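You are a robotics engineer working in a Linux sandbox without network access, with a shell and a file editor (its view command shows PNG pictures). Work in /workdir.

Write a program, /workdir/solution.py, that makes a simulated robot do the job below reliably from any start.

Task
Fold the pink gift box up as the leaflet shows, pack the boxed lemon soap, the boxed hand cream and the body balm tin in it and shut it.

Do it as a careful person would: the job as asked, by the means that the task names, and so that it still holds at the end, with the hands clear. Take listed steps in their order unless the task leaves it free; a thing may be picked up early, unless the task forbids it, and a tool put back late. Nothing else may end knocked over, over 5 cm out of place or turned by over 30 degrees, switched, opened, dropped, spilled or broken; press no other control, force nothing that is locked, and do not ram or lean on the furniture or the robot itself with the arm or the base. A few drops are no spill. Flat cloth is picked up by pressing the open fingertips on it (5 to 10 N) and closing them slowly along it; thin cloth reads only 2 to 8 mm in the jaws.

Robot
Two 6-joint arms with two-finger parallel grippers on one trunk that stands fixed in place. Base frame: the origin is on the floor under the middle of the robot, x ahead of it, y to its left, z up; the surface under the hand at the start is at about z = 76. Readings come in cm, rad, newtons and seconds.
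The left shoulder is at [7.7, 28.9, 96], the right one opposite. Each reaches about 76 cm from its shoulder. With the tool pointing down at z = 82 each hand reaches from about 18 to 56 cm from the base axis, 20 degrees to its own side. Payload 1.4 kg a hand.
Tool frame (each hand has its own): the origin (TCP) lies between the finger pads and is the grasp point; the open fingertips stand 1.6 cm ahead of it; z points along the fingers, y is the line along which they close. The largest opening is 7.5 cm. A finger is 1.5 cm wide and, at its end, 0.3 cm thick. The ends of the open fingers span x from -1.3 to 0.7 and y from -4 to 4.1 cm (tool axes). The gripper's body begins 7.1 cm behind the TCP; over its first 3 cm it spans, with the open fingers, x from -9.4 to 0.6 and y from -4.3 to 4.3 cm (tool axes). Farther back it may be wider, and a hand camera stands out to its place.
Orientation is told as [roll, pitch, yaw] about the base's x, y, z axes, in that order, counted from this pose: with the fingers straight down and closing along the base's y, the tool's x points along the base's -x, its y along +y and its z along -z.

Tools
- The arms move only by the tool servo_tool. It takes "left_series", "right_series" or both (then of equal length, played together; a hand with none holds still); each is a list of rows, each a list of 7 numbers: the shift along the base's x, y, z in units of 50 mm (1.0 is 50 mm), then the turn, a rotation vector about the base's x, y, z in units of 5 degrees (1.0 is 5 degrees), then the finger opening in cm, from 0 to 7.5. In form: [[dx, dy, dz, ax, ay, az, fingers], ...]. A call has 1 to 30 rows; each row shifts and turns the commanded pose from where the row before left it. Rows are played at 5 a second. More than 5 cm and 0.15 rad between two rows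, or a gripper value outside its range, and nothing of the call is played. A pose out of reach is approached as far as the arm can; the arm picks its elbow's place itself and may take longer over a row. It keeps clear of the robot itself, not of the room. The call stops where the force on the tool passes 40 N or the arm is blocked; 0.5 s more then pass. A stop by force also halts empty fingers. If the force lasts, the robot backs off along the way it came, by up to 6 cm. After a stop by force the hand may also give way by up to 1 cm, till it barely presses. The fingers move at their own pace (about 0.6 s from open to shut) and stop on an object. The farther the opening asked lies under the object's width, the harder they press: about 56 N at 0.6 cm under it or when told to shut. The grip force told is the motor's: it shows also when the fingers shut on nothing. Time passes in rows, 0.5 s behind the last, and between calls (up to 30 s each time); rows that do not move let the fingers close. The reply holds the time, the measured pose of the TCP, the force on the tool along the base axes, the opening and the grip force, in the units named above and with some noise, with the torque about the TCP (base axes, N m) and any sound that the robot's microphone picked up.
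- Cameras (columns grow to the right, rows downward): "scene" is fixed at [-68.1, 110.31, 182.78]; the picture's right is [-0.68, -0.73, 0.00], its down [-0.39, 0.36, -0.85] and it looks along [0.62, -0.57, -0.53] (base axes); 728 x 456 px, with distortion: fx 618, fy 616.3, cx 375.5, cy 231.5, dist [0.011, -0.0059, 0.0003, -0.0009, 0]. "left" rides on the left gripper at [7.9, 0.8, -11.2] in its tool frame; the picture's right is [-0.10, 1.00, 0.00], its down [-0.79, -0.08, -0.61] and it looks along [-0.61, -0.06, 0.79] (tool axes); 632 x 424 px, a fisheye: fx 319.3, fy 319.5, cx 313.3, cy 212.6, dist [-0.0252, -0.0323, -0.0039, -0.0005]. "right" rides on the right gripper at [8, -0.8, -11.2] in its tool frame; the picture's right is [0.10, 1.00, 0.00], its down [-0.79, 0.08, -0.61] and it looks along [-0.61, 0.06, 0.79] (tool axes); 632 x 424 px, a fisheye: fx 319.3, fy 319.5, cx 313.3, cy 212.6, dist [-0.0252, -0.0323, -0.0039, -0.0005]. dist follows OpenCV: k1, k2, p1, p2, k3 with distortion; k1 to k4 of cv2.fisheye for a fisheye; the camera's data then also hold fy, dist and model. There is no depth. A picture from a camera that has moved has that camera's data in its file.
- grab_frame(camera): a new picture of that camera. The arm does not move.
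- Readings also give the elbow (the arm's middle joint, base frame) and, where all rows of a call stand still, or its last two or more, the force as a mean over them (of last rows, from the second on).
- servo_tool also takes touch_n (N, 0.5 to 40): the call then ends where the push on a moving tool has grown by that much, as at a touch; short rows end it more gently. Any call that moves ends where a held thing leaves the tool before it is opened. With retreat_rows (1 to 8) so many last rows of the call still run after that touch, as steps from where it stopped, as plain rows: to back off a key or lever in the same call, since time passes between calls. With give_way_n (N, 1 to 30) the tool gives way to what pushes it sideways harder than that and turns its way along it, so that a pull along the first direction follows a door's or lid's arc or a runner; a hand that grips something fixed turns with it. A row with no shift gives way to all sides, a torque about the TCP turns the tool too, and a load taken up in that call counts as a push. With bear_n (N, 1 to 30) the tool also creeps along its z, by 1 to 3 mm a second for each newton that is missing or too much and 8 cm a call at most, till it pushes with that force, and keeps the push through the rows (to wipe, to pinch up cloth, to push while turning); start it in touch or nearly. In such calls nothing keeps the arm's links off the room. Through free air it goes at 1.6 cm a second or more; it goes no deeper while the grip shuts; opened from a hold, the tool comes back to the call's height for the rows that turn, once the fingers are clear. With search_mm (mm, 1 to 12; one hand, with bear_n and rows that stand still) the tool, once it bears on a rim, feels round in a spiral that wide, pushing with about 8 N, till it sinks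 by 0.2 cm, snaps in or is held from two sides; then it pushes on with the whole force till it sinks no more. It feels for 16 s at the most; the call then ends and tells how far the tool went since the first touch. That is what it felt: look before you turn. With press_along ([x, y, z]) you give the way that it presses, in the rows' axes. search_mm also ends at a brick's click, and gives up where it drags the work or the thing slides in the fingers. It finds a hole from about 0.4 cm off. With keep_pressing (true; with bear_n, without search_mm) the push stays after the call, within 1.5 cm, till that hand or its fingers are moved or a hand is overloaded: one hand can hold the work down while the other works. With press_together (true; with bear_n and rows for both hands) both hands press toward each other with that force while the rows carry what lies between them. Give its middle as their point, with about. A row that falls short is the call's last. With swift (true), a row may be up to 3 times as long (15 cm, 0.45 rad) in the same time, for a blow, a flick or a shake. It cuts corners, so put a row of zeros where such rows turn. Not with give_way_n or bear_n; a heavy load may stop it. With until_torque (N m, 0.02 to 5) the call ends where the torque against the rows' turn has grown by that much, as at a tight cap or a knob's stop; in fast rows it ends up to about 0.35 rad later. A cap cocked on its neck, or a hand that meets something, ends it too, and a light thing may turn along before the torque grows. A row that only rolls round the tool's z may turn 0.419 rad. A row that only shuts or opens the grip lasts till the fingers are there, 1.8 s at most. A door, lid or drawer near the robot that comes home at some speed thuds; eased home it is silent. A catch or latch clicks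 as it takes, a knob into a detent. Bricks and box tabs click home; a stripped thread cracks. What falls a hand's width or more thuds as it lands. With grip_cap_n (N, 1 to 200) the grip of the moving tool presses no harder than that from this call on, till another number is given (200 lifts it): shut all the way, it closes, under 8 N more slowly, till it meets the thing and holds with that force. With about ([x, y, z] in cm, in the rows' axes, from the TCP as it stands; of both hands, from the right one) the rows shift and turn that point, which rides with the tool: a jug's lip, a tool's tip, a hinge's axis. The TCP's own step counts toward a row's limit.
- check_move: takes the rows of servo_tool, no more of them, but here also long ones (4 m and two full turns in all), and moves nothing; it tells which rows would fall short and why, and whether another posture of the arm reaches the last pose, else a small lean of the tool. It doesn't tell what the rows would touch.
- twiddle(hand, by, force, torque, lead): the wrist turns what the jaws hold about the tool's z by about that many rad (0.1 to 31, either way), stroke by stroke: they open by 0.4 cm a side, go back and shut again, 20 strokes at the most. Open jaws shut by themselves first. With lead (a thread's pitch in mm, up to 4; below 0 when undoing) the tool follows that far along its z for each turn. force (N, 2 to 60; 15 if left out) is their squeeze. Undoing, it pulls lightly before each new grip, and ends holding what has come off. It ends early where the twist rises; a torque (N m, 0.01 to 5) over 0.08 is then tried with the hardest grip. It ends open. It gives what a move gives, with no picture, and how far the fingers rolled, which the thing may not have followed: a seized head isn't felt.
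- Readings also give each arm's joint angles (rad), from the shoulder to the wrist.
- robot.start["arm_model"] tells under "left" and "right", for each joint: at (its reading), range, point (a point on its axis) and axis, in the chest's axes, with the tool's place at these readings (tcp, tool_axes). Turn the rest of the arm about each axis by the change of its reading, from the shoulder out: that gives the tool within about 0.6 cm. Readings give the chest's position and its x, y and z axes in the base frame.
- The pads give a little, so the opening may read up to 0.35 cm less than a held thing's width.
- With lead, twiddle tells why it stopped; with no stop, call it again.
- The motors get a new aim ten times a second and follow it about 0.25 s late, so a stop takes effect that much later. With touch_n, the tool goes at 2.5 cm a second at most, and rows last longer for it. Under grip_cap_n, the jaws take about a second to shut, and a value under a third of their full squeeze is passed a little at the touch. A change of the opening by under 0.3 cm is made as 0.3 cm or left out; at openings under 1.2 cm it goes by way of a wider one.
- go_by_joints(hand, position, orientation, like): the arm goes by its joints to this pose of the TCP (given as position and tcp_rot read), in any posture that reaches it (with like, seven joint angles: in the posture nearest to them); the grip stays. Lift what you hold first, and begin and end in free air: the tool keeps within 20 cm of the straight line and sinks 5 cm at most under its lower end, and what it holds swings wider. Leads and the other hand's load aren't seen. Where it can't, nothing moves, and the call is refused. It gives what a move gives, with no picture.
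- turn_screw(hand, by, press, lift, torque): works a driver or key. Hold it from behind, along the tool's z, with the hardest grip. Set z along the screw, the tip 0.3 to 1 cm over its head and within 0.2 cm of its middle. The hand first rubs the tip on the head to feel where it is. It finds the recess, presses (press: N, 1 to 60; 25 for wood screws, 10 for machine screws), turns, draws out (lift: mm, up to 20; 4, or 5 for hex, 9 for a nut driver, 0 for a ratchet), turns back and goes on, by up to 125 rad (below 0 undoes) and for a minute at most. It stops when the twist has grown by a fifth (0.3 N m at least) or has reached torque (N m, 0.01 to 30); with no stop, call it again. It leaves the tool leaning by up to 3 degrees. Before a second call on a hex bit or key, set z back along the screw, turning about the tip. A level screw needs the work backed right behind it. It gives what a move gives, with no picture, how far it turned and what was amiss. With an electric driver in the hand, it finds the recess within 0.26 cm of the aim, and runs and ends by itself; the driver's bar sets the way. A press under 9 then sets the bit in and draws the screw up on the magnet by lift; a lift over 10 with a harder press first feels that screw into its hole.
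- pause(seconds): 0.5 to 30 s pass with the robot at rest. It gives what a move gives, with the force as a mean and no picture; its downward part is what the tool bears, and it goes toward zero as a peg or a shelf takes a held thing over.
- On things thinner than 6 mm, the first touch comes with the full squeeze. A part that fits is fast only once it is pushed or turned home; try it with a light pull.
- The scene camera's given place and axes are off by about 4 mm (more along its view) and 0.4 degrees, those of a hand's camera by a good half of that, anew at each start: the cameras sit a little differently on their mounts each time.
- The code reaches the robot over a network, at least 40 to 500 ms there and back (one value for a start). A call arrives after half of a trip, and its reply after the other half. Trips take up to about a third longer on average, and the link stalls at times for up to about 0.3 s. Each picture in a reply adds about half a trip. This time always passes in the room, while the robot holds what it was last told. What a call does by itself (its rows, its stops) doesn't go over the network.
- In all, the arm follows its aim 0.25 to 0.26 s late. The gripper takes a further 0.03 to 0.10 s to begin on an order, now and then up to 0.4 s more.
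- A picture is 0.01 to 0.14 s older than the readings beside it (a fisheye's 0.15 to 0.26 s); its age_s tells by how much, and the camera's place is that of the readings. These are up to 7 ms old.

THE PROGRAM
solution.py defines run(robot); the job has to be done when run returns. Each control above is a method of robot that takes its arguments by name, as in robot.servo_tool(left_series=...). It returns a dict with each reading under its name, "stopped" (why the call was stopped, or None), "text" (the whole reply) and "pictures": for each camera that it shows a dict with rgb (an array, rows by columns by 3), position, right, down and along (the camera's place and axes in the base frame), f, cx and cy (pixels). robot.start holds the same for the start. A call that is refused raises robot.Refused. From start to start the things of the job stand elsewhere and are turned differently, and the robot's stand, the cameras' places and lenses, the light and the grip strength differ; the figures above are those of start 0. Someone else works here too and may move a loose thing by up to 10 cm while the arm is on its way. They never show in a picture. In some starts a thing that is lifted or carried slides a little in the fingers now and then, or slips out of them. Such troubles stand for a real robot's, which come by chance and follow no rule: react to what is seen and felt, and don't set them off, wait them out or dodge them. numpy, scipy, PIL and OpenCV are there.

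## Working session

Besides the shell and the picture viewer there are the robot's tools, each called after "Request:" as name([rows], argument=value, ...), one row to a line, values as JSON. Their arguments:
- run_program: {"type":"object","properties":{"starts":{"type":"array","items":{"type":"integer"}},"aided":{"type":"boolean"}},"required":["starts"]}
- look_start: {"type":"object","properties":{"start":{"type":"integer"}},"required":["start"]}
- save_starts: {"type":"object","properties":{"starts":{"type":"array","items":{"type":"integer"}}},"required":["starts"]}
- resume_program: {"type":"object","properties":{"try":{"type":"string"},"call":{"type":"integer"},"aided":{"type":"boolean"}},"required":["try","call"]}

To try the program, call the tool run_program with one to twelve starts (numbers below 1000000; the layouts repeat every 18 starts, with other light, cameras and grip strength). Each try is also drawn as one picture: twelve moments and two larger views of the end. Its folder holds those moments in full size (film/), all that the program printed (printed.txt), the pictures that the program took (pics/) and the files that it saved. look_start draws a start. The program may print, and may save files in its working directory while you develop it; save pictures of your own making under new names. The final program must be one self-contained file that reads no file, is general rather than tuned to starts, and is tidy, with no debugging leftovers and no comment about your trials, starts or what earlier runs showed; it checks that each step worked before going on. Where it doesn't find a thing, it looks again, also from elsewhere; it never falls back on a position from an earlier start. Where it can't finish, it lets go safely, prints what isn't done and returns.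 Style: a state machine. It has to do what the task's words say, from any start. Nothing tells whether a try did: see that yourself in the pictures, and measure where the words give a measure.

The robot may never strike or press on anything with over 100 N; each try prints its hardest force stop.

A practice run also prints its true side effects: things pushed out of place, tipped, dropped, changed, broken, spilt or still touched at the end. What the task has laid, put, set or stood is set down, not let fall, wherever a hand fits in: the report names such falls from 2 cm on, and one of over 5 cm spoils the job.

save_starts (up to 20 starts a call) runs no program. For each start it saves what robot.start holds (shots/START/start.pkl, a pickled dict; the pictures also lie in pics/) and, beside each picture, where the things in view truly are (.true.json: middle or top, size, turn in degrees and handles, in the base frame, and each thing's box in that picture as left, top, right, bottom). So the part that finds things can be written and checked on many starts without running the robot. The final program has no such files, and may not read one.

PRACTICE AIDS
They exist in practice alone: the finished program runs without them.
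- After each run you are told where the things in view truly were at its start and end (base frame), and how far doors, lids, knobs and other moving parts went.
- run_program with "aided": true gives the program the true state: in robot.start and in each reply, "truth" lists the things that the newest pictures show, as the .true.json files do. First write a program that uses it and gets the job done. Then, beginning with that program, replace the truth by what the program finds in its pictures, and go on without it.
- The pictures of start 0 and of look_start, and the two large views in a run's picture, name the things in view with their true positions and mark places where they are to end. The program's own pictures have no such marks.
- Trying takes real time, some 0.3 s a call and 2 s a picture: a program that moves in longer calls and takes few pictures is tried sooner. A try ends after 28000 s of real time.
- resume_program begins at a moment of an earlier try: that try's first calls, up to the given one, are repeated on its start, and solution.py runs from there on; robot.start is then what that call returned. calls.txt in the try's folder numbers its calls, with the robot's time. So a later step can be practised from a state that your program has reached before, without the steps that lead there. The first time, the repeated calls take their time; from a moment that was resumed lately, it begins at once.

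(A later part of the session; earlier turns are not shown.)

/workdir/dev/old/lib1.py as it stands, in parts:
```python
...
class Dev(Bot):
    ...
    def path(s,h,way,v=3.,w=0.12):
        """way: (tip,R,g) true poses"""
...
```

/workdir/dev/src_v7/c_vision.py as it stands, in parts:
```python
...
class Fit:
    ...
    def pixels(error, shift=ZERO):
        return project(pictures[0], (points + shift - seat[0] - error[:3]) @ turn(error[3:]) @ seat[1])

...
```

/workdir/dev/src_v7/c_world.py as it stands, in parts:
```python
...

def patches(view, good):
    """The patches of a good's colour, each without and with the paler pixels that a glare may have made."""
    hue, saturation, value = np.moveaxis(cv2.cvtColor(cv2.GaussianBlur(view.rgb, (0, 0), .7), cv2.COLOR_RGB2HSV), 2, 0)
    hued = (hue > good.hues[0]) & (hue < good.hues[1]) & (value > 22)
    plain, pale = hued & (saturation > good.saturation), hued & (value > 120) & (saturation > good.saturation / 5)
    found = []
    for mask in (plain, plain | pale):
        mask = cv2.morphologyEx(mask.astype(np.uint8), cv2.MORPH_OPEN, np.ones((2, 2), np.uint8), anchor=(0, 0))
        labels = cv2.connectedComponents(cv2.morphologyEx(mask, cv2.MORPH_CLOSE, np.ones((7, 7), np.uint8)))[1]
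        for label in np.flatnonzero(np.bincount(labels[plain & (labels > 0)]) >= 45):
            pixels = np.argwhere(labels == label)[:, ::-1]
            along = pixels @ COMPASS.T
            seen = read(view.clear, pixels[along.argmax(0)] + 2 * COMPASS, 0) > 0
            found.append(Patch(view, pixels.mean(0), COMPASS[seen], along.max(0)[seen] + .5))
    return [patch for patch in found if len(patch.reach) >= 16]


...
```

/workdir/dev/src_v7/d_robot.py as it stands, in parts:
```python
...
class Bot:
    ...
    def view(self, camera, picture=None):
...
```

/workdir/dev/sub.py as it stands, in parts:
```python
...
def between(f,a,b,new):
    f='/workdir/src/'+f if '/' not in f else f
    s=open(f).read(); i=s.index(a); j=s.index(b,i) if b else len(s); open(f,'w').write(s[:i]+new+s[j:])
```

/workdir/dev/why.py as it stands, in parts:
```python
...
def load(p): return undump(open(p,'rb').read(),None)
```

View /workdir/runs/119_start1113/film.png

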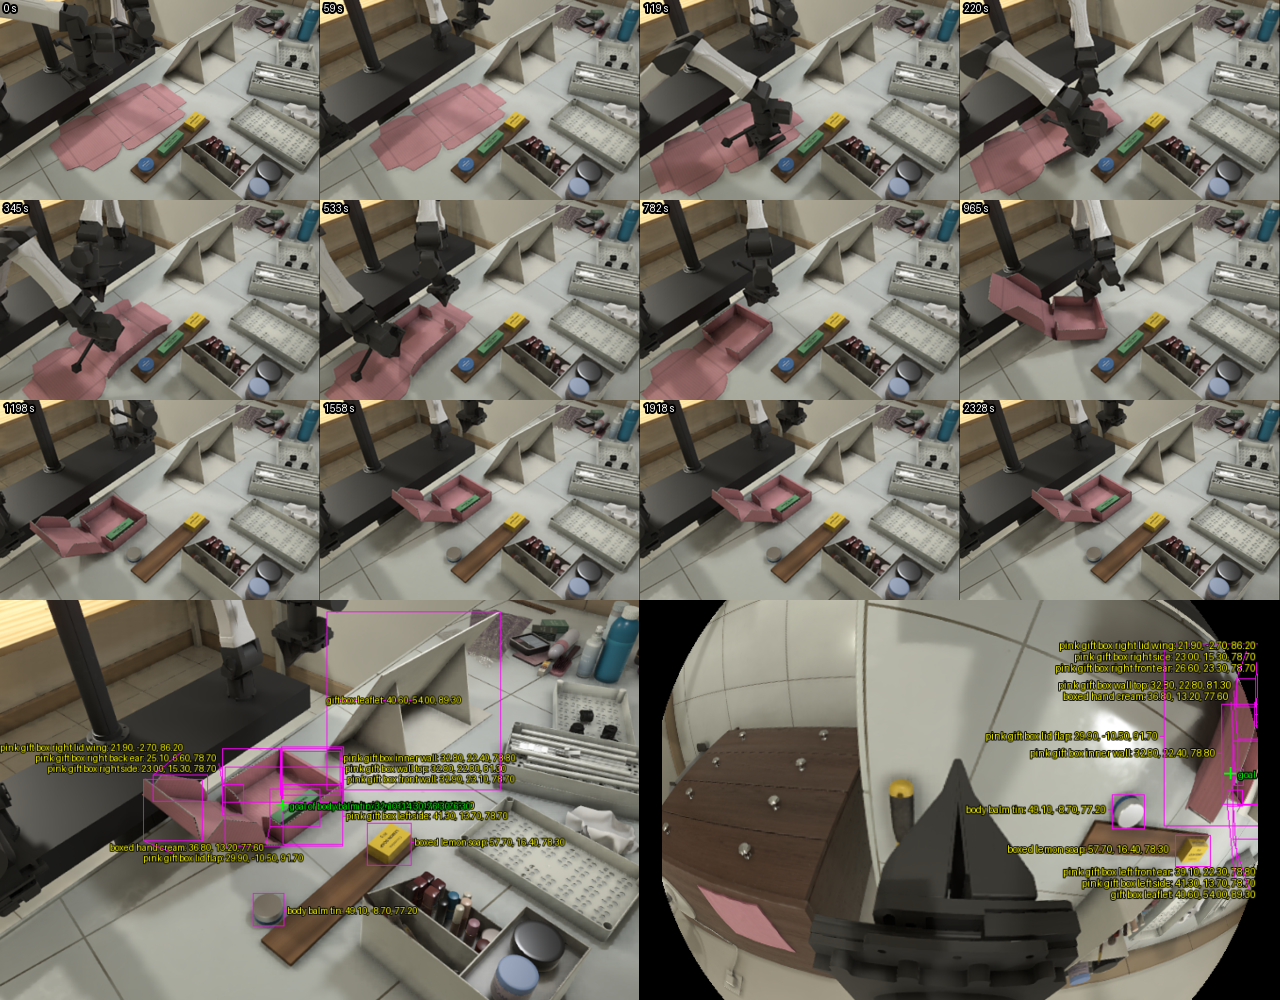

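```bash
cd /workdir/dev; export OMP_NUM_THREADS=1; cat > /tmp/o.py <<'E'
import cv2,numpy as np,glob,json,os
def proj(pic,P):
    R=np.array([pic['right'],pic['down'],pic['along']]); c=(P-np.array(pic['position']))@R.T
    r=np.hypot(c[:,0],c[:,1]); th=np.arctan2(r,c[:,2]); k=pic['dist']; td=th*(1+k[0]*th**2+k[1]*th**4+k[2]*th**6+k[3]*th**8)
    return np.c_[pic['cx']+pic['f']*td*c[:,0]/r,pic['cy']+pic['fy']*td*c[:,1]/r]
ims=[]
for f in sorted(glob.glob('/workdir/runs/119_start1113/pics/*.png'),key=lambda f:int(os.path.basename(f).split('_')[0])):
    n=int(os.path.basename(f).split('_')[0])
    if not 560<n<690 or 'scene' in f: continue
    pic=json.load(open(f[:-4]+'.json')); u,v=proj(pic,np.array([[49.1,-8.7,77.2]]))[0]
    if not(0<u<632 and 0<v<424): continue
    im=cv2.getRectSubPix(cv2.imread(f),(130,130),(float(u),float(v))); im=cv2.resize(im,(260,260),interpolation=cv2.INTER_CUBIC); cv2.putText(im,os.path.basename(f)[:5],(3,18),0,.6,(0,255,255),2); ims.append(im)
ims=ims[:30]; ims+=[ims[0]*0]*(-len(ims)%6)
cv2.imwrite('/tmp/a.png',np.vstack([np.hstack(ims[i:i+6]) for i in range(0,len(ims),6)]))
E
python3 /tmp/o.py; sed -n 1,110p ../src/c_vision.py
```

```text
# ---------------------------------------------------------------- pictures

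def camera_pose(picture):
    a, _, b = np.linalg.svd(np.array([picture['right'], picture['down'], picture['along']]).T)
    return np.array(picture['position'], float), a @ b


def white_balance(picture):
    """Channel gains that make the light, colourless surfaces of a picture grey."""
    rgb = cv2.blur(picture['rgb'], (5, 5)).reshape(-1, 3) + 1.
    grey = rgb[(np.ptp(rgb, axis=1) < .2 * rgb.max(1)) & (rgb.min(1) > 70) & (rgb.max(1) < 245)]
    return 1 / np.median(grey / grey.mean(1, keepdims=True), axis=0) if len(grey) > 500 else np.ones(3)


def ramp(value, low, high):
    return np.clip((value - low) / (high - low), 0, 1)


class View:
    """A picture with its camera's pose, its colour channels and what the robot hides of it."""

    def __init__(self, camera, picture, gains, hiding, locate=None):
        self.camera, self.picture, self.hiding, self.locate = camera, picture, hiding, locate
        self.position, self.axes = camera_pose(picture)
        self.rgb = picture['rgb'].astype(np.float32) * gains.astype(np.float32)
        self.light = self.rgb.sum(2) + 15
        self.red = self.rgb[..., 0] - self.rgb[..., 1]
        blue = cv2.GaussianBlur(self.rgb[..., 2] - self.rgb[..., 1], (0, 0), 1) / self.light
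        self.pink = ramp(self.red / self.light, .035, .075) * ramp(blue, -.05, -.02)
        self.clear = np.zeros(self.light.shape, np.uint8)
        self.clear[3:-3, 3:-3] = 1

    def place(self, state):
        if self.locate:
            self.position, self.axes = self.locate(state[PART[self.camera]])

    def pose_slopes(self, state):
        """How the camera shifts and turns with each of its errors."""
        errors = state[PART[self.camera]]
        poses = [self.locate(errors + step) for step in 1e-4 * np.eye(len(errors))]
        return np.array([np.r_[p - self.position, rotvec(R @ self.axes.T)] for p, R in poses]).T / 1e-4

    def blank_out(self, tip, R, opening):
        """Leave out the fisheye's dark corners and the hand that carries it."""
        rows, columns = np.indices(self.clear.shape)
        self.clear[np.hypot(columns - self.picture['cx'], rows - self.picture['cy']) > .98 * self.picture['f']] = 0
        finger = ([(-.54, 0, 0), (.67, 0, 0), (.67, .27, 0), (-2.8, 0, -3), (.9, .66, -3)],
                  [(-2.8, 0, -3), (.9, 0, -3), (.9, .66, -3), (-9, 0, -6.5), (1, 2, -6.5), (1, 0, -8), (1, 2, -8)])
        parts = [(np.array(p) + opening / 2 * V) * [1, s, 1] for p in finger for s in (-1, 1)]
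        parts.append(np.array([(x, y, z) for x in (-9, .7) for y in (-4.8, 0, 4.8) for z in (-7.5, -14)]))
        mask = np.zeros_like(self.clear)
        for part in parts:
            cv2.fillConvexPoly(mask, cv2.convexHull(self.project(part @ R.T + tip).astype(np.int32)), 1)
        self.clear[cv2.dilate(mask, np.ones((11, 11), np.uint8)) > 0] = 0

    def project(self, points):
        return project(self.picture, (points - self.position) @ self.axes)

    def floor_point(self, pixel, height):
        """The point at this height that shows at a pixel."""
        x, y = (pixel - [self.picture['cx'], self.picture['cy']]) / self.picture['f']
        ray = self.axes @ vec(x, y, np.hypot(x, y) / np.tan(np.hypot(x, y) + 1e-9) if self.locate else 1)
        return self.position + ray * (height - self.position[2]) / min(ray[2], -.05)

    def slope(self, points, normals):
        """How fast each point's picture moves along its normal as the point moves along x, y, z."""
        at = self.project(points)
        return np.stack([((self.project(points + .01 * d) - at) * normals).sum(1) * 100 for d in np.eye(3)], 1)

    def sees(self, points):
        """Whether points are in the picture, with no part of the robot before them."""
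        rays = points - self.position
        seen = (read(self.clear, self.project(points), 0) > 0) & (unit(rays) @ self.axes[:, 2] > .4)
        near, far = (np.sort((PLATE - self.position)[:, None] / (rays + 1e-9), axis=0)[k] for k in (0, 1))
        seen &= np.maximum(near.max(1), 0) > np.minimum(far.min(1), 1)
        for ball in self.hiding:
            middle = ball[:3] - self.position
            along = np.clip(rays @ middle / (rays ** 2).sum(1), 0, 1)
            seen &= norm(along[:, None] * rays - middle, axis=1) > ball[3]
        return seen


def project(picture, points):
    """Pixels of points given in the camera's axes."""
    k, (x, y, z) = picture['dist'], np.moveaxis(points, -1, 0)
    if picture['model'] == 'fisheye':
        r = np.maximum(np.hypot(x, y), 1e-9)
        angle = np.arctan2(r, z)
        t = np.minimum(angle, 1.25) ** 2
        gain = angle * (1 + t * (k[0] + t * (k[1] + t * (k[2] + t * k[3])))) / r
        x, y = x * gain, y * gain
    else:
        x, y = x / np.maximum(z, 1e-3), y / np.maximum(z, 1e-3)
        t = np.minimum(x * x + y * y, 2)
        gain = 1 + t * (k[0] + t * (k[1] + t * k[4]))
        x, y = (x * gain + 2 * k[2] * x * y + k[3] * (t + 2 * x * x),
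                y * gain + 2 * k[3] * x * y + k[2] * (t + 2 * y * y))
    return np.stack([picture['cx'] + picture['f'] * x, picture['cy'] + picture['fy'] * y], -1)


def read(channel, pixels, order=1):
    return map_coordinates(channel, [pixels[..., 1], pixels[..., 0]], order=order)


def search(views, points, weights, around, spans):
    """The x, y and turn within these spans at which a thing's points (z from the table) are the pinkest."""
    reach = np.ceil(np.abs(points[:, :2]).max() * 1.42 + max(spans[:2]))
    across = np.arange(-reach, reach + 1)
```

View /tmp/a.png

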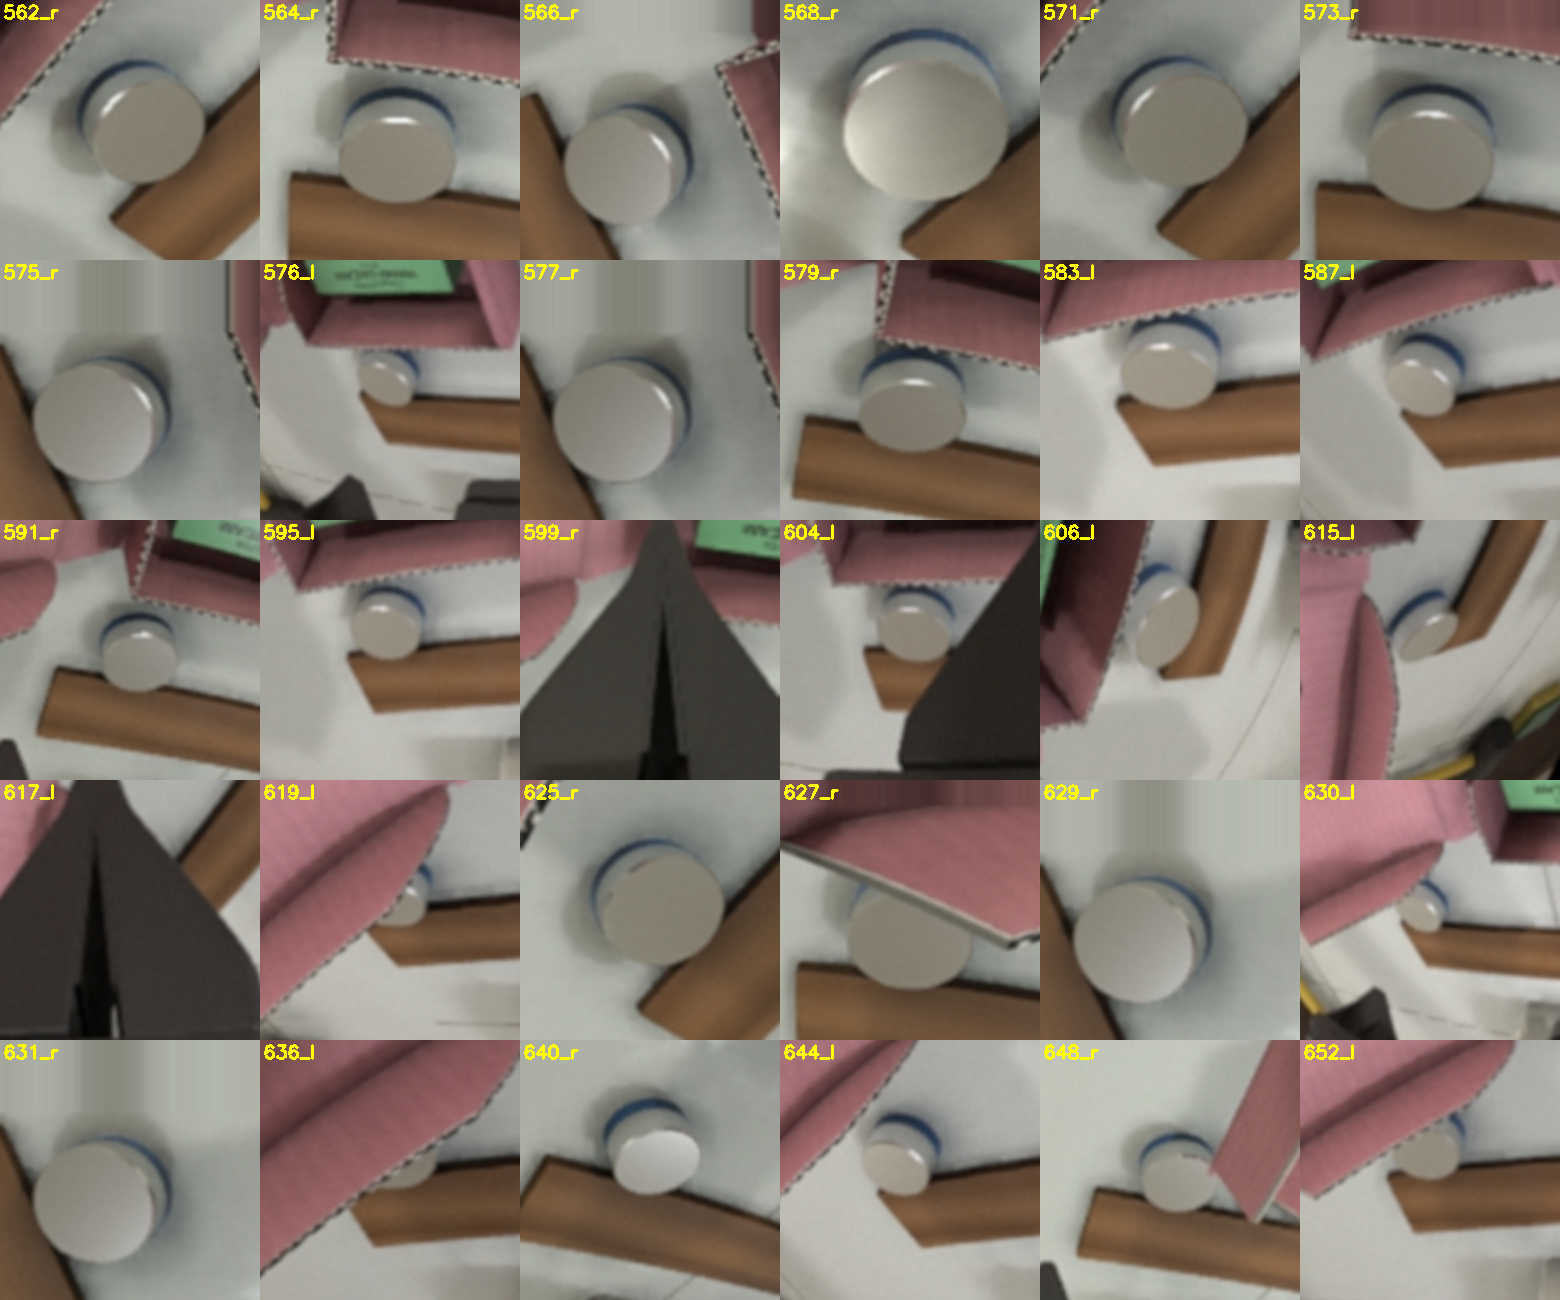

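```bash
cd /workdir; for s in 1110 1112 1113; do grep -nvE "^[0-9]+ [0-9.]+ s (servo_tool|grab_frame|pause|go_by_joints)$" runs/119_start$s/calls.txt | head -5; done; sed -n 1,215p src/e_fold.py
```

```text
# ---------------------------------------------------------------- holding and moving the box

def finger_toward(R, toward, opening):
    """The inner face of that finger of a hand which lies toward some direction."""
    return np.sign(R[:, 1] @ toward) * opening / 2 * V


def pinch(arm, what):
    arm.grip(SHUT)
    if not arm.holds_card():
        raise Setback(f'the fingers missed the {what}')


def hold_down(arm, u, v, force, R=None):
    """Pin the box to the table with the shut fingertips."""
    if arm.hold != (u, v):
        R = hand(-90 * SIDE[arm.name], 0, -35 * SIDE[arm.name]) if R is None else R
        if arm.bot.other(arm).hold != 'side':
            arm.bot.other(arm).park()
        arm.rise(9.5 if arm.hold else 0)
        arm.hover(vec(u, v, 10), R, opening=SHUT)
        arm.move(Goal(vec(u, v, 2.5), R), speed=2.5)
        arm.move(Goal(vec(u, v, .5), R), Goal(vec(u, v, .3), R, -force * UP), speed=.6)
        arm.hold = u, v


def drag_blank(bot, name, u, travel):
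    """Slide the flat blank under two pressed fingertips, which slip on it for part of their way."""
    arm, R, travel = bot.arm(name), hand(0, 5), travel @ bot.box.axes
    start = vec(u, -5 - .3 * travel[1], .27)
    bot.other(arm).park()
    arm.hover(start + 6 * UP, R, opening=7.)
    arm.follow(Goal(start + UP, R), speed=2, repeats=1)
    arm.move(Goal(start, R, -10 * UP), speed=.5)
    force = 4.5 * unit(travel) - 10 * UP
    arm.move(Goal(start, R, force), Goal(start + travel, R, force), speed=1)
    arm.move(Goal(arm.where(), R), Goal(start + travel + 6 * UP, R), speed=2)
    bot.belief.state[:2] += .6 * (bot.box.axes @ travel)[:2]
    bot.belief.loosen(.5 + .2 * norm(travel), 5)
    arm.glance()


def take_side(arm, su, grasp):
    arm.bot.other(arm).park()
    arm.rise(9.5 if arm.hold else 0)
    arm.hover(grasp.at + 6 * UP, grasp.R, opening=4.5)
    arm.follow(grasp, speed=2, tolerance=.3, repeats=2)
    pinch(arm, side_name(su))
    arm.hold, arm.grasp = 'side', grasp


def shift_box(arm, grasp, pose, tilt=0.):
    """Take the box, held by a side, to a pose."""
    belief, goal = arm.bot.belief, Goal(tilted(tilt, grasp.at), rx(-rad(tilt)) @ grasp.R)
    arm.move(goal)
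    belief.state[POSE] = pose
    belief.expect('base', tilt, 2 if tilt else .2)
    arm.move(goal)
    arm.follow(goal, speed=1.5, repeats=1)
    belief.loosen(.7, 3)


def release_side(arm):
    at, R = arm.pose()
    arm.move(Goal(at, R))
    arm.grip(4.)
    arm.rise(9.5)
    arm.bot.belief.loosen(.5, 2)
    arm.glance()


def side_arm(bot, su):
    return bot.right if su == FAR else bot.left


def side_grasp(name, su):
    return Goal(vec(SIDE_CREASE * su, 2 * SIDE[name], 3.4), hand(-90 * SIDE[name]))


def carry_box(bot, name, su, pose):
    arm, grasp = bot.arm(name), side_grasp(name, su)
    take_side(arm, su, grasp)
    shift_box(arm, grasp, pose)
    release_side(arm)


# ---------------------------------------------------------------- the sides and their ears

def loosen_far_side(bot):
    """Give the flat side a first bend: one finger presses behind its crease, the other lifts its edge."""
    arm, name, spot = bot.right, side_name(FAR), vec(SIDE_CREASE + SIDE_HEIGHT - 7.07, -3.5, 0)

    def heel(opening):
        return finger_toward(hand(90), -U, opening + .54)

    bot.left.park()
    arm.hover(spot + 6 * UP, hand(90, -2), heel(OPEN), OPEN)
    arm.follow(Goal(spot + 1.2 * UP, hand(90, -2)), pad=heel(OPEN), speed=2)
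    arm.move(Goal(spot + .27 * UP, hand(90, -2), -6 * UP, .15 * V), pad=heel(OPEN), speed=.4)
    spot = arm.where(heel(OPEN))
    arm.move(Goal(spot, hand(90, -2), -22 * UP, .35 * V), pad=heel(OPEN))
    arm.grip(SHUT, 14, rows=6)
    for angle in (8, 14, 18):
        if arm.width > 5.5:
            pad = heel(arm.width)
            arm.move(Goal(vec(*arm.where(pad)[:2], spot[2]), hand(90, angle), -22 * UP, -.3 * V), pad=pad, spin=.03)
            bot.wait(angle / 6)
    arm.move(Goal(spot + .3 * UP, arm.pose()[1]), Goal(spot + 6 * UP, hand(90, 12)), pad=heel(OPEN), opening=OPEN, speed=2, cap=FULL_GRIP)
    bot.belief.loosen(.4, 1.5)
    bot.belief.expect(name, max(8, bot.box[name] + 3), 5)
    arm.glance()


def loosen_near_side(bot, most=45):
    """Pin the near side to the table and swing the base up from it by the far side, like the cover of a book."""
    left, right = bot.arms
    crease, grasp = vec(-SIDE_CREASE, 0, HALF_CARD), Goal(vec(SIDE_CREASE, -5, 3.4), hand(90, 0, 25))

    def swung(angle, force=0.):
        R = ry(-rad(angle))
        return Goal(crease + R @ (grasp.at - crease), R @ grasp.R, force * R[:, 2])

    take_side(right, FAR, grasp)
    hold_down(left, -10.6, 4, 15)
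    right.move(*(swung(angle, 2) for angle in np.linspace(0, most, 5)[1:]))
    bot.wait(4)
    right.move(swung(.7 * most), swung(.4 * most))
    left.rise(9.5)
    right.move(swung(.2 * most), grasp)
    bot.belief.expect(side_name(NEAR), .4 * most, 7)
    for name in ('back wall', 'lid', wing_name(NEAR)):
        bot.belief.expect(name, None, 3)
    release_side(right)
    left.inspect(side_name(NEAR), {side_name(NEAR): 3})


def hold_for_side(bot, su):
    if su == FAR:
        off_plate = np.clip(bot.box.state[2] - rad(8), 0, rad(14))
        hold_down(bot.left, -3, 5, 18, rz(-off_plate) @ hand(-90, 0, -35))
    else:
        hold_down(bot.right, 3, -5, 18)


def room_to_lean(bot):
    """From 0 to 1, as the box stands farther from the robot's own plate."""
    return ramp(bot.box.place[0], 35.5, 39)


def lift_side(bot, su):
    """Catch the raised edge of a side with one finger and swing it past upright."""
    arm, out = side_arm(bot, su), su * U
    s = SIDE[arm.name]
    R = hand(-90 * s, -10 if su == FAR else 3 + 7 * room_to_lean(bot), -30 * s)
    pad, crease = finger_toward(R, out, OPEN) + .3 * U, vec(SIDE_CREASE * su, 4 * s, 0)

    def beside(distance, height, force=ZERO):
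        return Goal(crease + distance * out + height * UP, R, force)

    hold_for_side(bot, su)
    arm.hover(beside(6, 7).at, R, pad, OPEN)
    arm.follow(beside(6, .8), pad=pad, speed=2, repeats=1)
    arm.move(beside(6, .1, -2 * UP), beside(SIDE_HEIGHT, .1, -5 * out - UP), pad=pad, speed=.5)
    lead = 0.
    for distance, height, lift in ((4.9, 1, 2.6), (4.5, 1.8, 2.4), (3.8, 2.6, 2), (2.9, 3.2, 1.3)):
        arm.move(beside(distance, height + lead, lift * UP - 4.5 * out), pad=pad, speed=.5)
        lead += .6 * (height - arm.where(pad)[2])
    arm.follow(beside(1, 3.5), beside(0, 3.5), beside(-.8, 3.5), pad=pad)
    arm.move(beside(2, 3.5), beside(5, 5), beside(5, 9), pad=pad)
    bot.belief.expect(side_name(su), 48, 8)
    bot.belief.loosen(.3, 1, 0)
    arm.inspect(side_name(su), {side_name(su): 10}, {side_name(su): 25})


def crease_side(bot, su, extra=0.):
    """Press a side far inward for a while, so that it springs back to upright."""
    arm, out, name = side_arm(bot, su), su * U, side_name(su)
    s = SIDE[arm.name]
    R = hand(20, 0, 10) if su == FAR else hand(-90, 15 * room_to_lean(bot), -20)
    above = hand(20, 14, 10) if su == FAR else R
    crease = vec(SIDE_CREASE * su, 3 * s, HALF_CARD)

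    def behind(angle, distance=3.9):
        way = polar(out, UP, angle + 90)
        standoff = HALF_CARD + np.abs(way @ R)[:2] @ (.6, .27)
        return crease + distance * polar(out, UP, angle) - standoff * way

    hold_for_side(bot, su)
    start = min(bot.box[name], 75)
    outside = vec(*behind(start - 10, 4.2)[:2], 0) + out
    arm.hover(outside + 8 * UP, above, opening=SHUT)
    arm.move(Goal(outside + 3 * UP, R))
    arm.follow(*(Goal(behind(a), R) for a in np.linspace(start, 132, 4)), tolerance=1, repeats=3)
    arm.move(Goal(behind(143), R, vec(-5.5 * su, -2 * s, -(10 if su == FAR else 15) - extra)), speed=.5)
    bot.wait(6)
    arm.move(*(Goal(behind(a, r), R) for a, r in ((138, 3.9), (122, 4.2), (106, 4.8), (92, 6.5))), Goal(behind(85, 10), above))
    bot.belief.expect(name, 85, 6)
    bot.belief.loosen(.3, 1, 0)
    arm.inspect(name, {name: 60}, *({ear_name(su, FRONT): a, ear_name(su, BACK): a} for a in (-12, -36)))


def ear_arm(bot, sv):
    return bot.left if sv == FRONT else bot.right


def turn_ear(bot, su, sv, most, rest=88):
    """Pinch an ear, swing it round to some angle, let the crease settle there and bring it back."""
    arm, name = ear_arm(bot, sv), ear_name(su, sv)
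    if bot.box['front wall'] > 45:
        hold_down(bot.left, 0, 3, 15, hand(0, 0, -20))
    else:
        hold_down(bot.other(arm), 0, -11 if sv == FRONT else 12, 16)
```

```bash
cd /workdir; for s in 1110 1112 1113; do python3 - $s <<'E'
import sys,glob,os
s=sys.argv[1]; L=[l.split() for l in open(f'runs/119_start{s}/calls.txt')]
pics=sorted(glob.glob(f'runs/119_start{s}/pics/*.png'),key=lambda f:int(os.path.basename(f).split('_')[0]))[3:]
cams=iter(os.path.basename(p).split('_')[1][0].upper() for p in pics); o=''
for l in L[:300]:
    if l[3]=='grab_frame': o+=next(cams)+l[0]+' '
    else: o+={'servo_tool':'.','pause':'p','go_by_joints':'j'}[l[3]]
print(s,o)
E
done; for r in runs/11[38]_*/log.txt runs/09[0-9]_*/log.txt runs/10*_*/log.txt; do grep -B4 -H "force on the tool passed" $r | grep -E "^[^ ]*[-:](> |  TEXT|  FORCE)" | cut -c1-170; done 2>/dev/null | head -40
```

```text
1110 .L2 .j.L6 .L8 .L10 .j.R14 .R16 .R18 .R20 .....p.p.p.R32 .R34 ........p.p......j..R55 .j.L59 .L61 ...R65 .............R79 .R81 .......p.R91 ..j.R96 .........R106 .R108 ....L113 ...p......R124 L125 .j.R129 ...L133 ..............L148 .L150 .......p.L160 ..j.L165 ..........L176 .j.R180 ...L184 ....p....L194 .L196 .....p....L207 .L209 ..j.L214 ...R218 .....p....R229 .R231 ......p....R243 .j..L248 ...........L260 .j.R264 ...L268 ........p....R282 L283 .j.R287 ...L291 ......p.p
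1112 .L2 .j.L6 .L8 .L10 .j.R14 .R16 .R18 .R20 .....R26 .R28 ......p.p.p.R41 .R43 ......p.p......j..R62 .j.L66 .L68 ...R72 ..............R87 .R89 .......p.R99 ..j.R104 ..........R115 .R117 ....L122 ...p......R133 L134 .j.R138 ...L142 .............L156 .L158 .......p.L168 ..j.L173 ..........L184 .j.R188 ...L192 ....p....L202 .L204 .....p....L215 .L217 ..j.L222 ...R226 ....p....R236 .R238 ......p....R250 .j..L255 .........L265 .j.R269 ....L274 ........p....R288 L289 .j.R293 ...L297 ...
1113 .L2 .j.L6 .L8 .L10 .j.R14 .R16 .R18 .j.L22 .....L28 .j.R32 .....R38 .R40 ........p.p.p.R55 .R57 ........p.p.p.R72 .j.L76 ...R80 .............R94 .R96 .......p.R106 ..j.R111 .........R121 .R123 ....L128 ...p......R139 L140 .j.R144 ...L148 .............L162 .L164 ......p.L173 ..j.L178 .........L188 .j.R192 ...L196 ......j....j.R210 .j.L214 .j.R218 ...L222 ....p....L232 .L234 .....p....L245 ..j.L250 ...R254 ....p....R264 .R266 ......p....R278 ..j.R283 ....L288 ........p...
runs/113_start234/log.txt-> shut_lid @643 t1208
runs/113_start234/log.txt-  FORCE 664 [ 2. 34.]
runs/113_start234/log.txt:  TEXT 665 stopped in row 2 (right hand): the force on the tool passed its limit at 42 [0.0, 6.96] [1. 2.]
runs/113_start234/log.txt-> shut_lid @695 t1317
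runs/113_start234/log.txt-  FORCE 713 [ 3. 32.]
runs/113_start234/log.txt:  TEXT 714 stopped in row 3 (right hand): the force on the tool passed its limit at 40 [0.0, 7.04] [0. 1.]
runs/113_start236/log.txt-> loosen_far_side @65 t157
runs/113_start236/log.txt:  TEXT 76 stopped in row 4 (right hand): the force on the tool passed its limit at 40 [7.0, 5.86] [0. 1.]
runs/113_start240/log.txt-> loosen_far_side @26 t64
runs/113_start240/log.txt:  TEXT 38 stopped in row 4 (right hand): the force on the tool passed its limit at 40 [7.48, 6.03] [0. 3.]
runs/113_start243/log.txt-> crease_side @220 t463
runs/113_start243/log.txt:  TEXT 234 stopped (right hand): the force on the tool passed its limit at 40 N (the r [0.0, 0.0] [4. 0.]
runs/095_start73/log.txt-> loosen_far_side @24 t57
runs/095_start73/log.txt:  TEXT 37 stopped (right hand): the force on the tool passed its limit at 40 N (the r [7.45, 0.0] [2. 1.]
runs/107_start100/log.txt-> prefold_front @282 t551
runs/107_start100/log.txt:  TEXT 287 stopped in row 7 (right hand): the force on the tool passed its limit at 40 [4.0, 0.0] [1. 1.]
```

```bash
cd /workdir; for r in runs/11[38]_*/log.txt; do awk -v r=$r '/^> /{s=$2} /FORCE/{print r, s, $0}' $r; done | cut -c6-120 | head -40; sed -n 27,139p src/d_robot.py; sed -n 412,477p src/d_robot.py
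```

```text
113_start234/log.txt shut_lid   FORCE 612 [ 1. 33.]
113_start234/log.txt shut_lid   FORCE 613 [ 2. 34.]
113_start234/log.txt shut_lid   FORCE 614 [ 2. 34.]
113_start234/log.txt shut_lid   FORCE 615 [ 1. 33.]
113_start234/log.txt shut_lid   FORCE 616 [ 2. 33.]
113_start234/log.txt shut_lid   FORCE 617 [ 0. 33.]
113_start234/log.txt shut_lid   FORCE 664 [ 2. 34.]
113_start234/log.txt shut_lid   FORCE 713 [ 3. 32.]
    def __init__(self, bot, name):
        self.bot, self.name = bot, name
        start = bot.robot.start
        self.take(start)
        self.order, self.give, self.anchor = self.joints, NO_GIVE, self.joints
        self.opening, self.cap, self.least_margin = OPEN, FULL_GRIP, 0.
        self.hold, self.grasp, self.load = None, None, np.zeros((0, 3))
        (tip, R, *_), (position, axes) = forward(name, self.joints), camera_pose(start['pictures'][name])
        self.seat = R.T @ (position - tip), R.T @ axes

    def take(self, reply):
        R = Rotation.from_euler('xyz', reply[self.name + '_tcp_rot']).as_matrix() @ DOWN
        self.joints = inverse(self.name, reply[self.name + '_position'] + R @ TIP, R)[0]
        self.width, self.force = reply[self.name + '_grip_width'], np.array(reply[self.name + '_contact_force'])

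    @property
    def errors(self):
        return self.bot.belief.state[PART[self.name]]

    def frame(self, links):
        return forward(self.name, links, self.errors[SHIFT])

    def reach(self, tip, R):
        return inverse(self.name, tip - self.errors[SHIFT], R)

    def balls(self):
        return arm_balls(self.frame(self.links()), self.opening)

    def error(self, q, give, errors=None):
        """How far the links stand from the motors' readings."""
        e = self.errors if errors is None else errors
        return e[OFFSET] + e[PLAY] + e[FLEX] * (gravity_torque(self.name, q) - STIFFNESS * give)

    def links(self):
        return self.joints + self.error(self.joints, self.order - self.joints)

    def aimed_links(self):
        return self.order - self.give + self.error(self.order - self.give, self.give)

    def order_for(self, links, give):
        order = links - self.error(links - self.error(links, give), give) + give
        return np.clip(order, LIMITS[:, 0] + .02, LIMITS[:, 1] - .02)

    def order_toward(self, tip, R, give, opening, before):
        """The order for a pose, or for the nearest one that the arm reaches and that keeps it off its own plate."""
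        for _ in range(3):
            links, margin = self.reach(tip, R)
            if margin < .03:
                links, misfit = nearest(self.name, tip - self.errors[SHIFT], R, before)
                if misfit > 2.5:
                    raise Setback(f'a place is out of the {self.name} arm\'s reach')
            order = self.order_for(links, give)
            lacking = self.bot.caution - .2 - self.plate_gap(order, opening)
            if lacking <= 0:
                break
            tip = tip + (lacking + .1) * U
        return order

    def pose(self, pad=ZERO):
        """Where a spot of the hand is, and the hand's axes, in the box's axes."""
        box, (tip, R, *_) = self.bot.box, self.frame(self.links())
        return box.local(tip + R @ pad), box.axes.T @ R

    def where(self, pad=ZERO):
        return self.pose(pad)[0]

    def solve(self, at, R, pad=ZERO, box=None):
        """Link angles and their margin for a pose in the box's axes."""
        box = box or self.bot.box
        return self.reach(box.world(at - R @ pad), box.axes @ R)

    def way(self, goals, pad=ZERO, speed=1.5, spin=.1, give=None, opening=None):
        """Rows of (order, give, opening) that take a spot of the hand straight from goal to goal."""
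        box, rows, order = self.bot.box, [], self.order
        tip, R, *_ = self.frame(self.aimed_links())
        at, R, held = box.local(tip + R @ pad), box.axes.T @ R, self.give
        opening = self.opening if opening is None else opening
        for goal in goals:
            _, _, places, axes = self.frame(self.solve(goal.at, goal.R, pad, box)[0])
            load = np.cross(axes, box.world(goal.at) - places) / 100 @ box.axes @ goal.force + axes @ box.axes @ goal.torque
            wanted = load / STIFFNESS if give is None else give
            swing, wide = rotvec(goal.R @ R.T), opening if goal.opening is None else goal.opening
            count = int(max(norm(goal.at - at) / speed, norm(swing) / spin + norm(wanted - held) / .04)) + 1
            for t in np.arange(1, count + 1) / count:
                axes, part, gape = turn(t * swing) @ R, held + t * (wanted - held), opening + t * (wide - opening)
                order = self.order_toward(box.world(at + t * (goal.at - at) - axes @ pad), box.axes @ axes, part, gape, order)
                rows.append((order, part, gape))
            at, R, held, opening = goal.at, goal.R, wanted, wide
        return rows

    def move(self, *goals, cap=None, **manner):
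        self.bot.play({self: self.way(goals, **manner)}, **self.limit(cap))

    def present_give(self):
        give = self.order - self.joints
        return give / max(1, np.abs(give / MOST_GIVE).max())

    def follow(self, *goals, pad=ZERO, speed=.7, tolerance=.2, repeats=3):
        """Go from goal to goal, each time making up for what the hand fell short by."""
        for i, goal in enumerate(goals + goals[-1:] * repeats):
            if i >= len(goals) and norm(self.where(pad) - goal.at) < tolerance:
                break
            self.move(goal, pad=pad, speed=speed, give=self.present_give())

    def limit(self, cap):
        """Options that cap the fingers' force; a cap stays until it is changed."""
        options, self.cap = {} if cap in (None, self.cap) else {'grip_cap_n': cap}, cap or self.cap
        return options

    def grip(self, opening, cap=FULL_GRIP, rows=4):
        self.bot.play({self: [(self.order, self.give, opening)] * rows}, **self.limit(cap))

    def holds_card(self):

    def __init__(self, bot, arm):
        self.__dict__.update(arm.__dict__, bot=bot, least_margin=.06 + .06 * bot.slack, hold=None, force=ZERO)

    def way(self, goals, pad=ZERO, opening=None, **_):
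        return super().way(goals, pad, speed=99, spin=9, opening=opening)

    def order_toward(self, tip, R, give, opening, before):
        links, margin = self.reach(tip, R)
        if margin < self.least_margin:
            raise Setback(f'a place is out of the {self.name} arm\'s reach')
        return self.order_for(links, give)

    def follow(self, *goals, pad=ZERO, **_):
        self.move(*goals, pad=pad)

    def fly_to(self, links, opening=None, floor=0.):
        self.bot.play({self: [(self.order_for(links, NO_GIVE), NO_GIVE, self.opening if opening is None else opening)]})

    def rise(self, height, opening=None):
        self.hold = None

    def glance(self, *guesses):
        return None

    def inspect(self, name, *guesses, **_):
        pass

    def park(self):
        self.hold = None


class Rehearsal(Bot):
    """Goes through moves in thought, with the box at some pose, and raises Setback where room is short."""

    def __init__(self, bot, pose, slack):
        self.belief, self.slack, self.heard = copy.deepcopy(bot.belief), slack, ''
        self.belief.state[POSE] = pose
        self.left, self.right = self.arms = [StandIn(self, arm) for arm in bot.arms]
        self.things, self.fixed, self.caution = bot.things, bot.fixtures(), bot.caution

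    def play(self, ways, **options):
        for arm, way in ways.items():
            for arm.order, arm.give, arm.opening in way:
                arm.joints, arm.width = arm.order - arm.give, max(arm.opening, .2)
                other = self.other(arm)
                if (joint_margin(arm.order) < arm.least_margin - .035
                        or arm.plate_gap(arm.order, arm.opening) < self.slack + self.caution
                        or arm.gap(arm.links(), arm.opening, self.fixed) < self.slack
                        or other.hold and arm.gap(arm.links(), arm.opening, other.balls()) < self.slack + 1):
                    raise Setback(f'the {arm.name} arm has no room')

    def wait(self, seconds):
        pass


def tool_step(h, a, b):
    """The shift of the tool centre point and the turn of the hand between two postures."""
    (tip_a, R_a, *_), (tip_b, R_b, *_) = forward(h, a), forward(h, b)
    return tip_b - tip_a - (R_b - R_a) @ TIP, rotvec(R_b @ R_a.T)


def servo_rows(h, rows):
    """What servo_tool takes to lead a hand on from the first of these rows of (order, give, opening)."""
    steps = [(*tool_step(h, a[0], b[0]), b[2]) for a, b in zip(rows, rows[1:])]
    return [np.r_[shift / 5, deg(swing) / 5, opening].tolist() for shift, swing, opening in steps]
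```

```bash
cd /workdir/dev; export OMP_NUM_THREADS=1; cat > /tmp/e.py <<'E'
from sub import *
f='/workdir/src/c_world.py'
between(f,"def patches(view, good):","    found = []\n",'''def colour_masks(view, good):
    """The pixels of a good's colour, and the paler ones that a glare may have made."""
    hue, saturation, value = np.moveaxis(cv2.cvtColor(cv2.GaussianBlur(view.rgb, (0, 0), .7), cv2.COLOR_RGB2HSV), 2, 0)
    hued = (hue > good.hues[0]) & (hue < good.hues[1]) & (value > 22)
    return hued & (saturation > good.saturation), hued & (value > 120) & (saturation > good.saturation / 5)


def patches(view, good):
    """The patches of a good's colour, each without and with its paler pixels."""
    plain, pale = colour_masks(view, good)
''')
E
cat sub.py; PYTHONPATH=. python3 /tmp/e.py; sed -n 76,98p ../src/c_world.py
```

```text
def sub(f,a,b,n=1):
    f='/workdir/src/'+f if '/' not in f else f
    s=open(f).read(); assert s.count(a)==n,(f,a,s.count(a)); open(f,'w').write(s.replace(a,b))
def between(f,a,b,new):
    f='/workdir/src/'+f if '/' not in f else f
    s=open(f).read(); i=s.index(a); j=s.index(b,i) if b else len(s); open(f,'w').write(s[:i]+new+s[j:])
    directions: np.ndarray
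    reach: np.ndarray


def colour_masks(view, good):
    """The pixels of a good's colour, and the paler ones that a glare may have made."""
    hue, saturation, value = np.moveaxis(cv2.cvtColor(cv2.GaussianBlur(view.rgb, (0, 0), .7), cv2.COLOR_RGB2HSV), 2, 0)
    hued = (hue > good.hues[0]) & (hue < good.hues[1]) & (value > 22)
    return hued & (saturation > good.saturation), hued & (value > 120) & (saturation > good.saturation / 5)


def patches(view, good):
    """The patches of a good's colour, each without and with its paler pixels."""
    plain, pale = colour_masks(view, good)
    found = []
    for mask in (plain, plain | pale):
        mask = cv2.morphologyEx(mask.astype(np.uint8), cv2.MORPH_OPEN, np.ones((2, 2), np.uint8), anchor=(0, 0))
        labels = cv2.connectedComponents(cv2.morphologyEx(mask, cv2.MORPH_CLOSE, np.ones((7, 7), np.uint8)))[1]
        for label in np.flatnonzero(np.bincount(labels[plain & (labels > 0)]) >= 45):
            pixels = np.argwhere(labels == label)[:, ::-1]
            along = pixels @ COMPASS.T
            seen = read(view.clear, pixels[along.argmax(0)] + 2 * COMPASS, 0) > 0
            found.append(Patch(view, pixels.mean(0), COMPASS[seen], along.max(0)[seen] + .5))
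```

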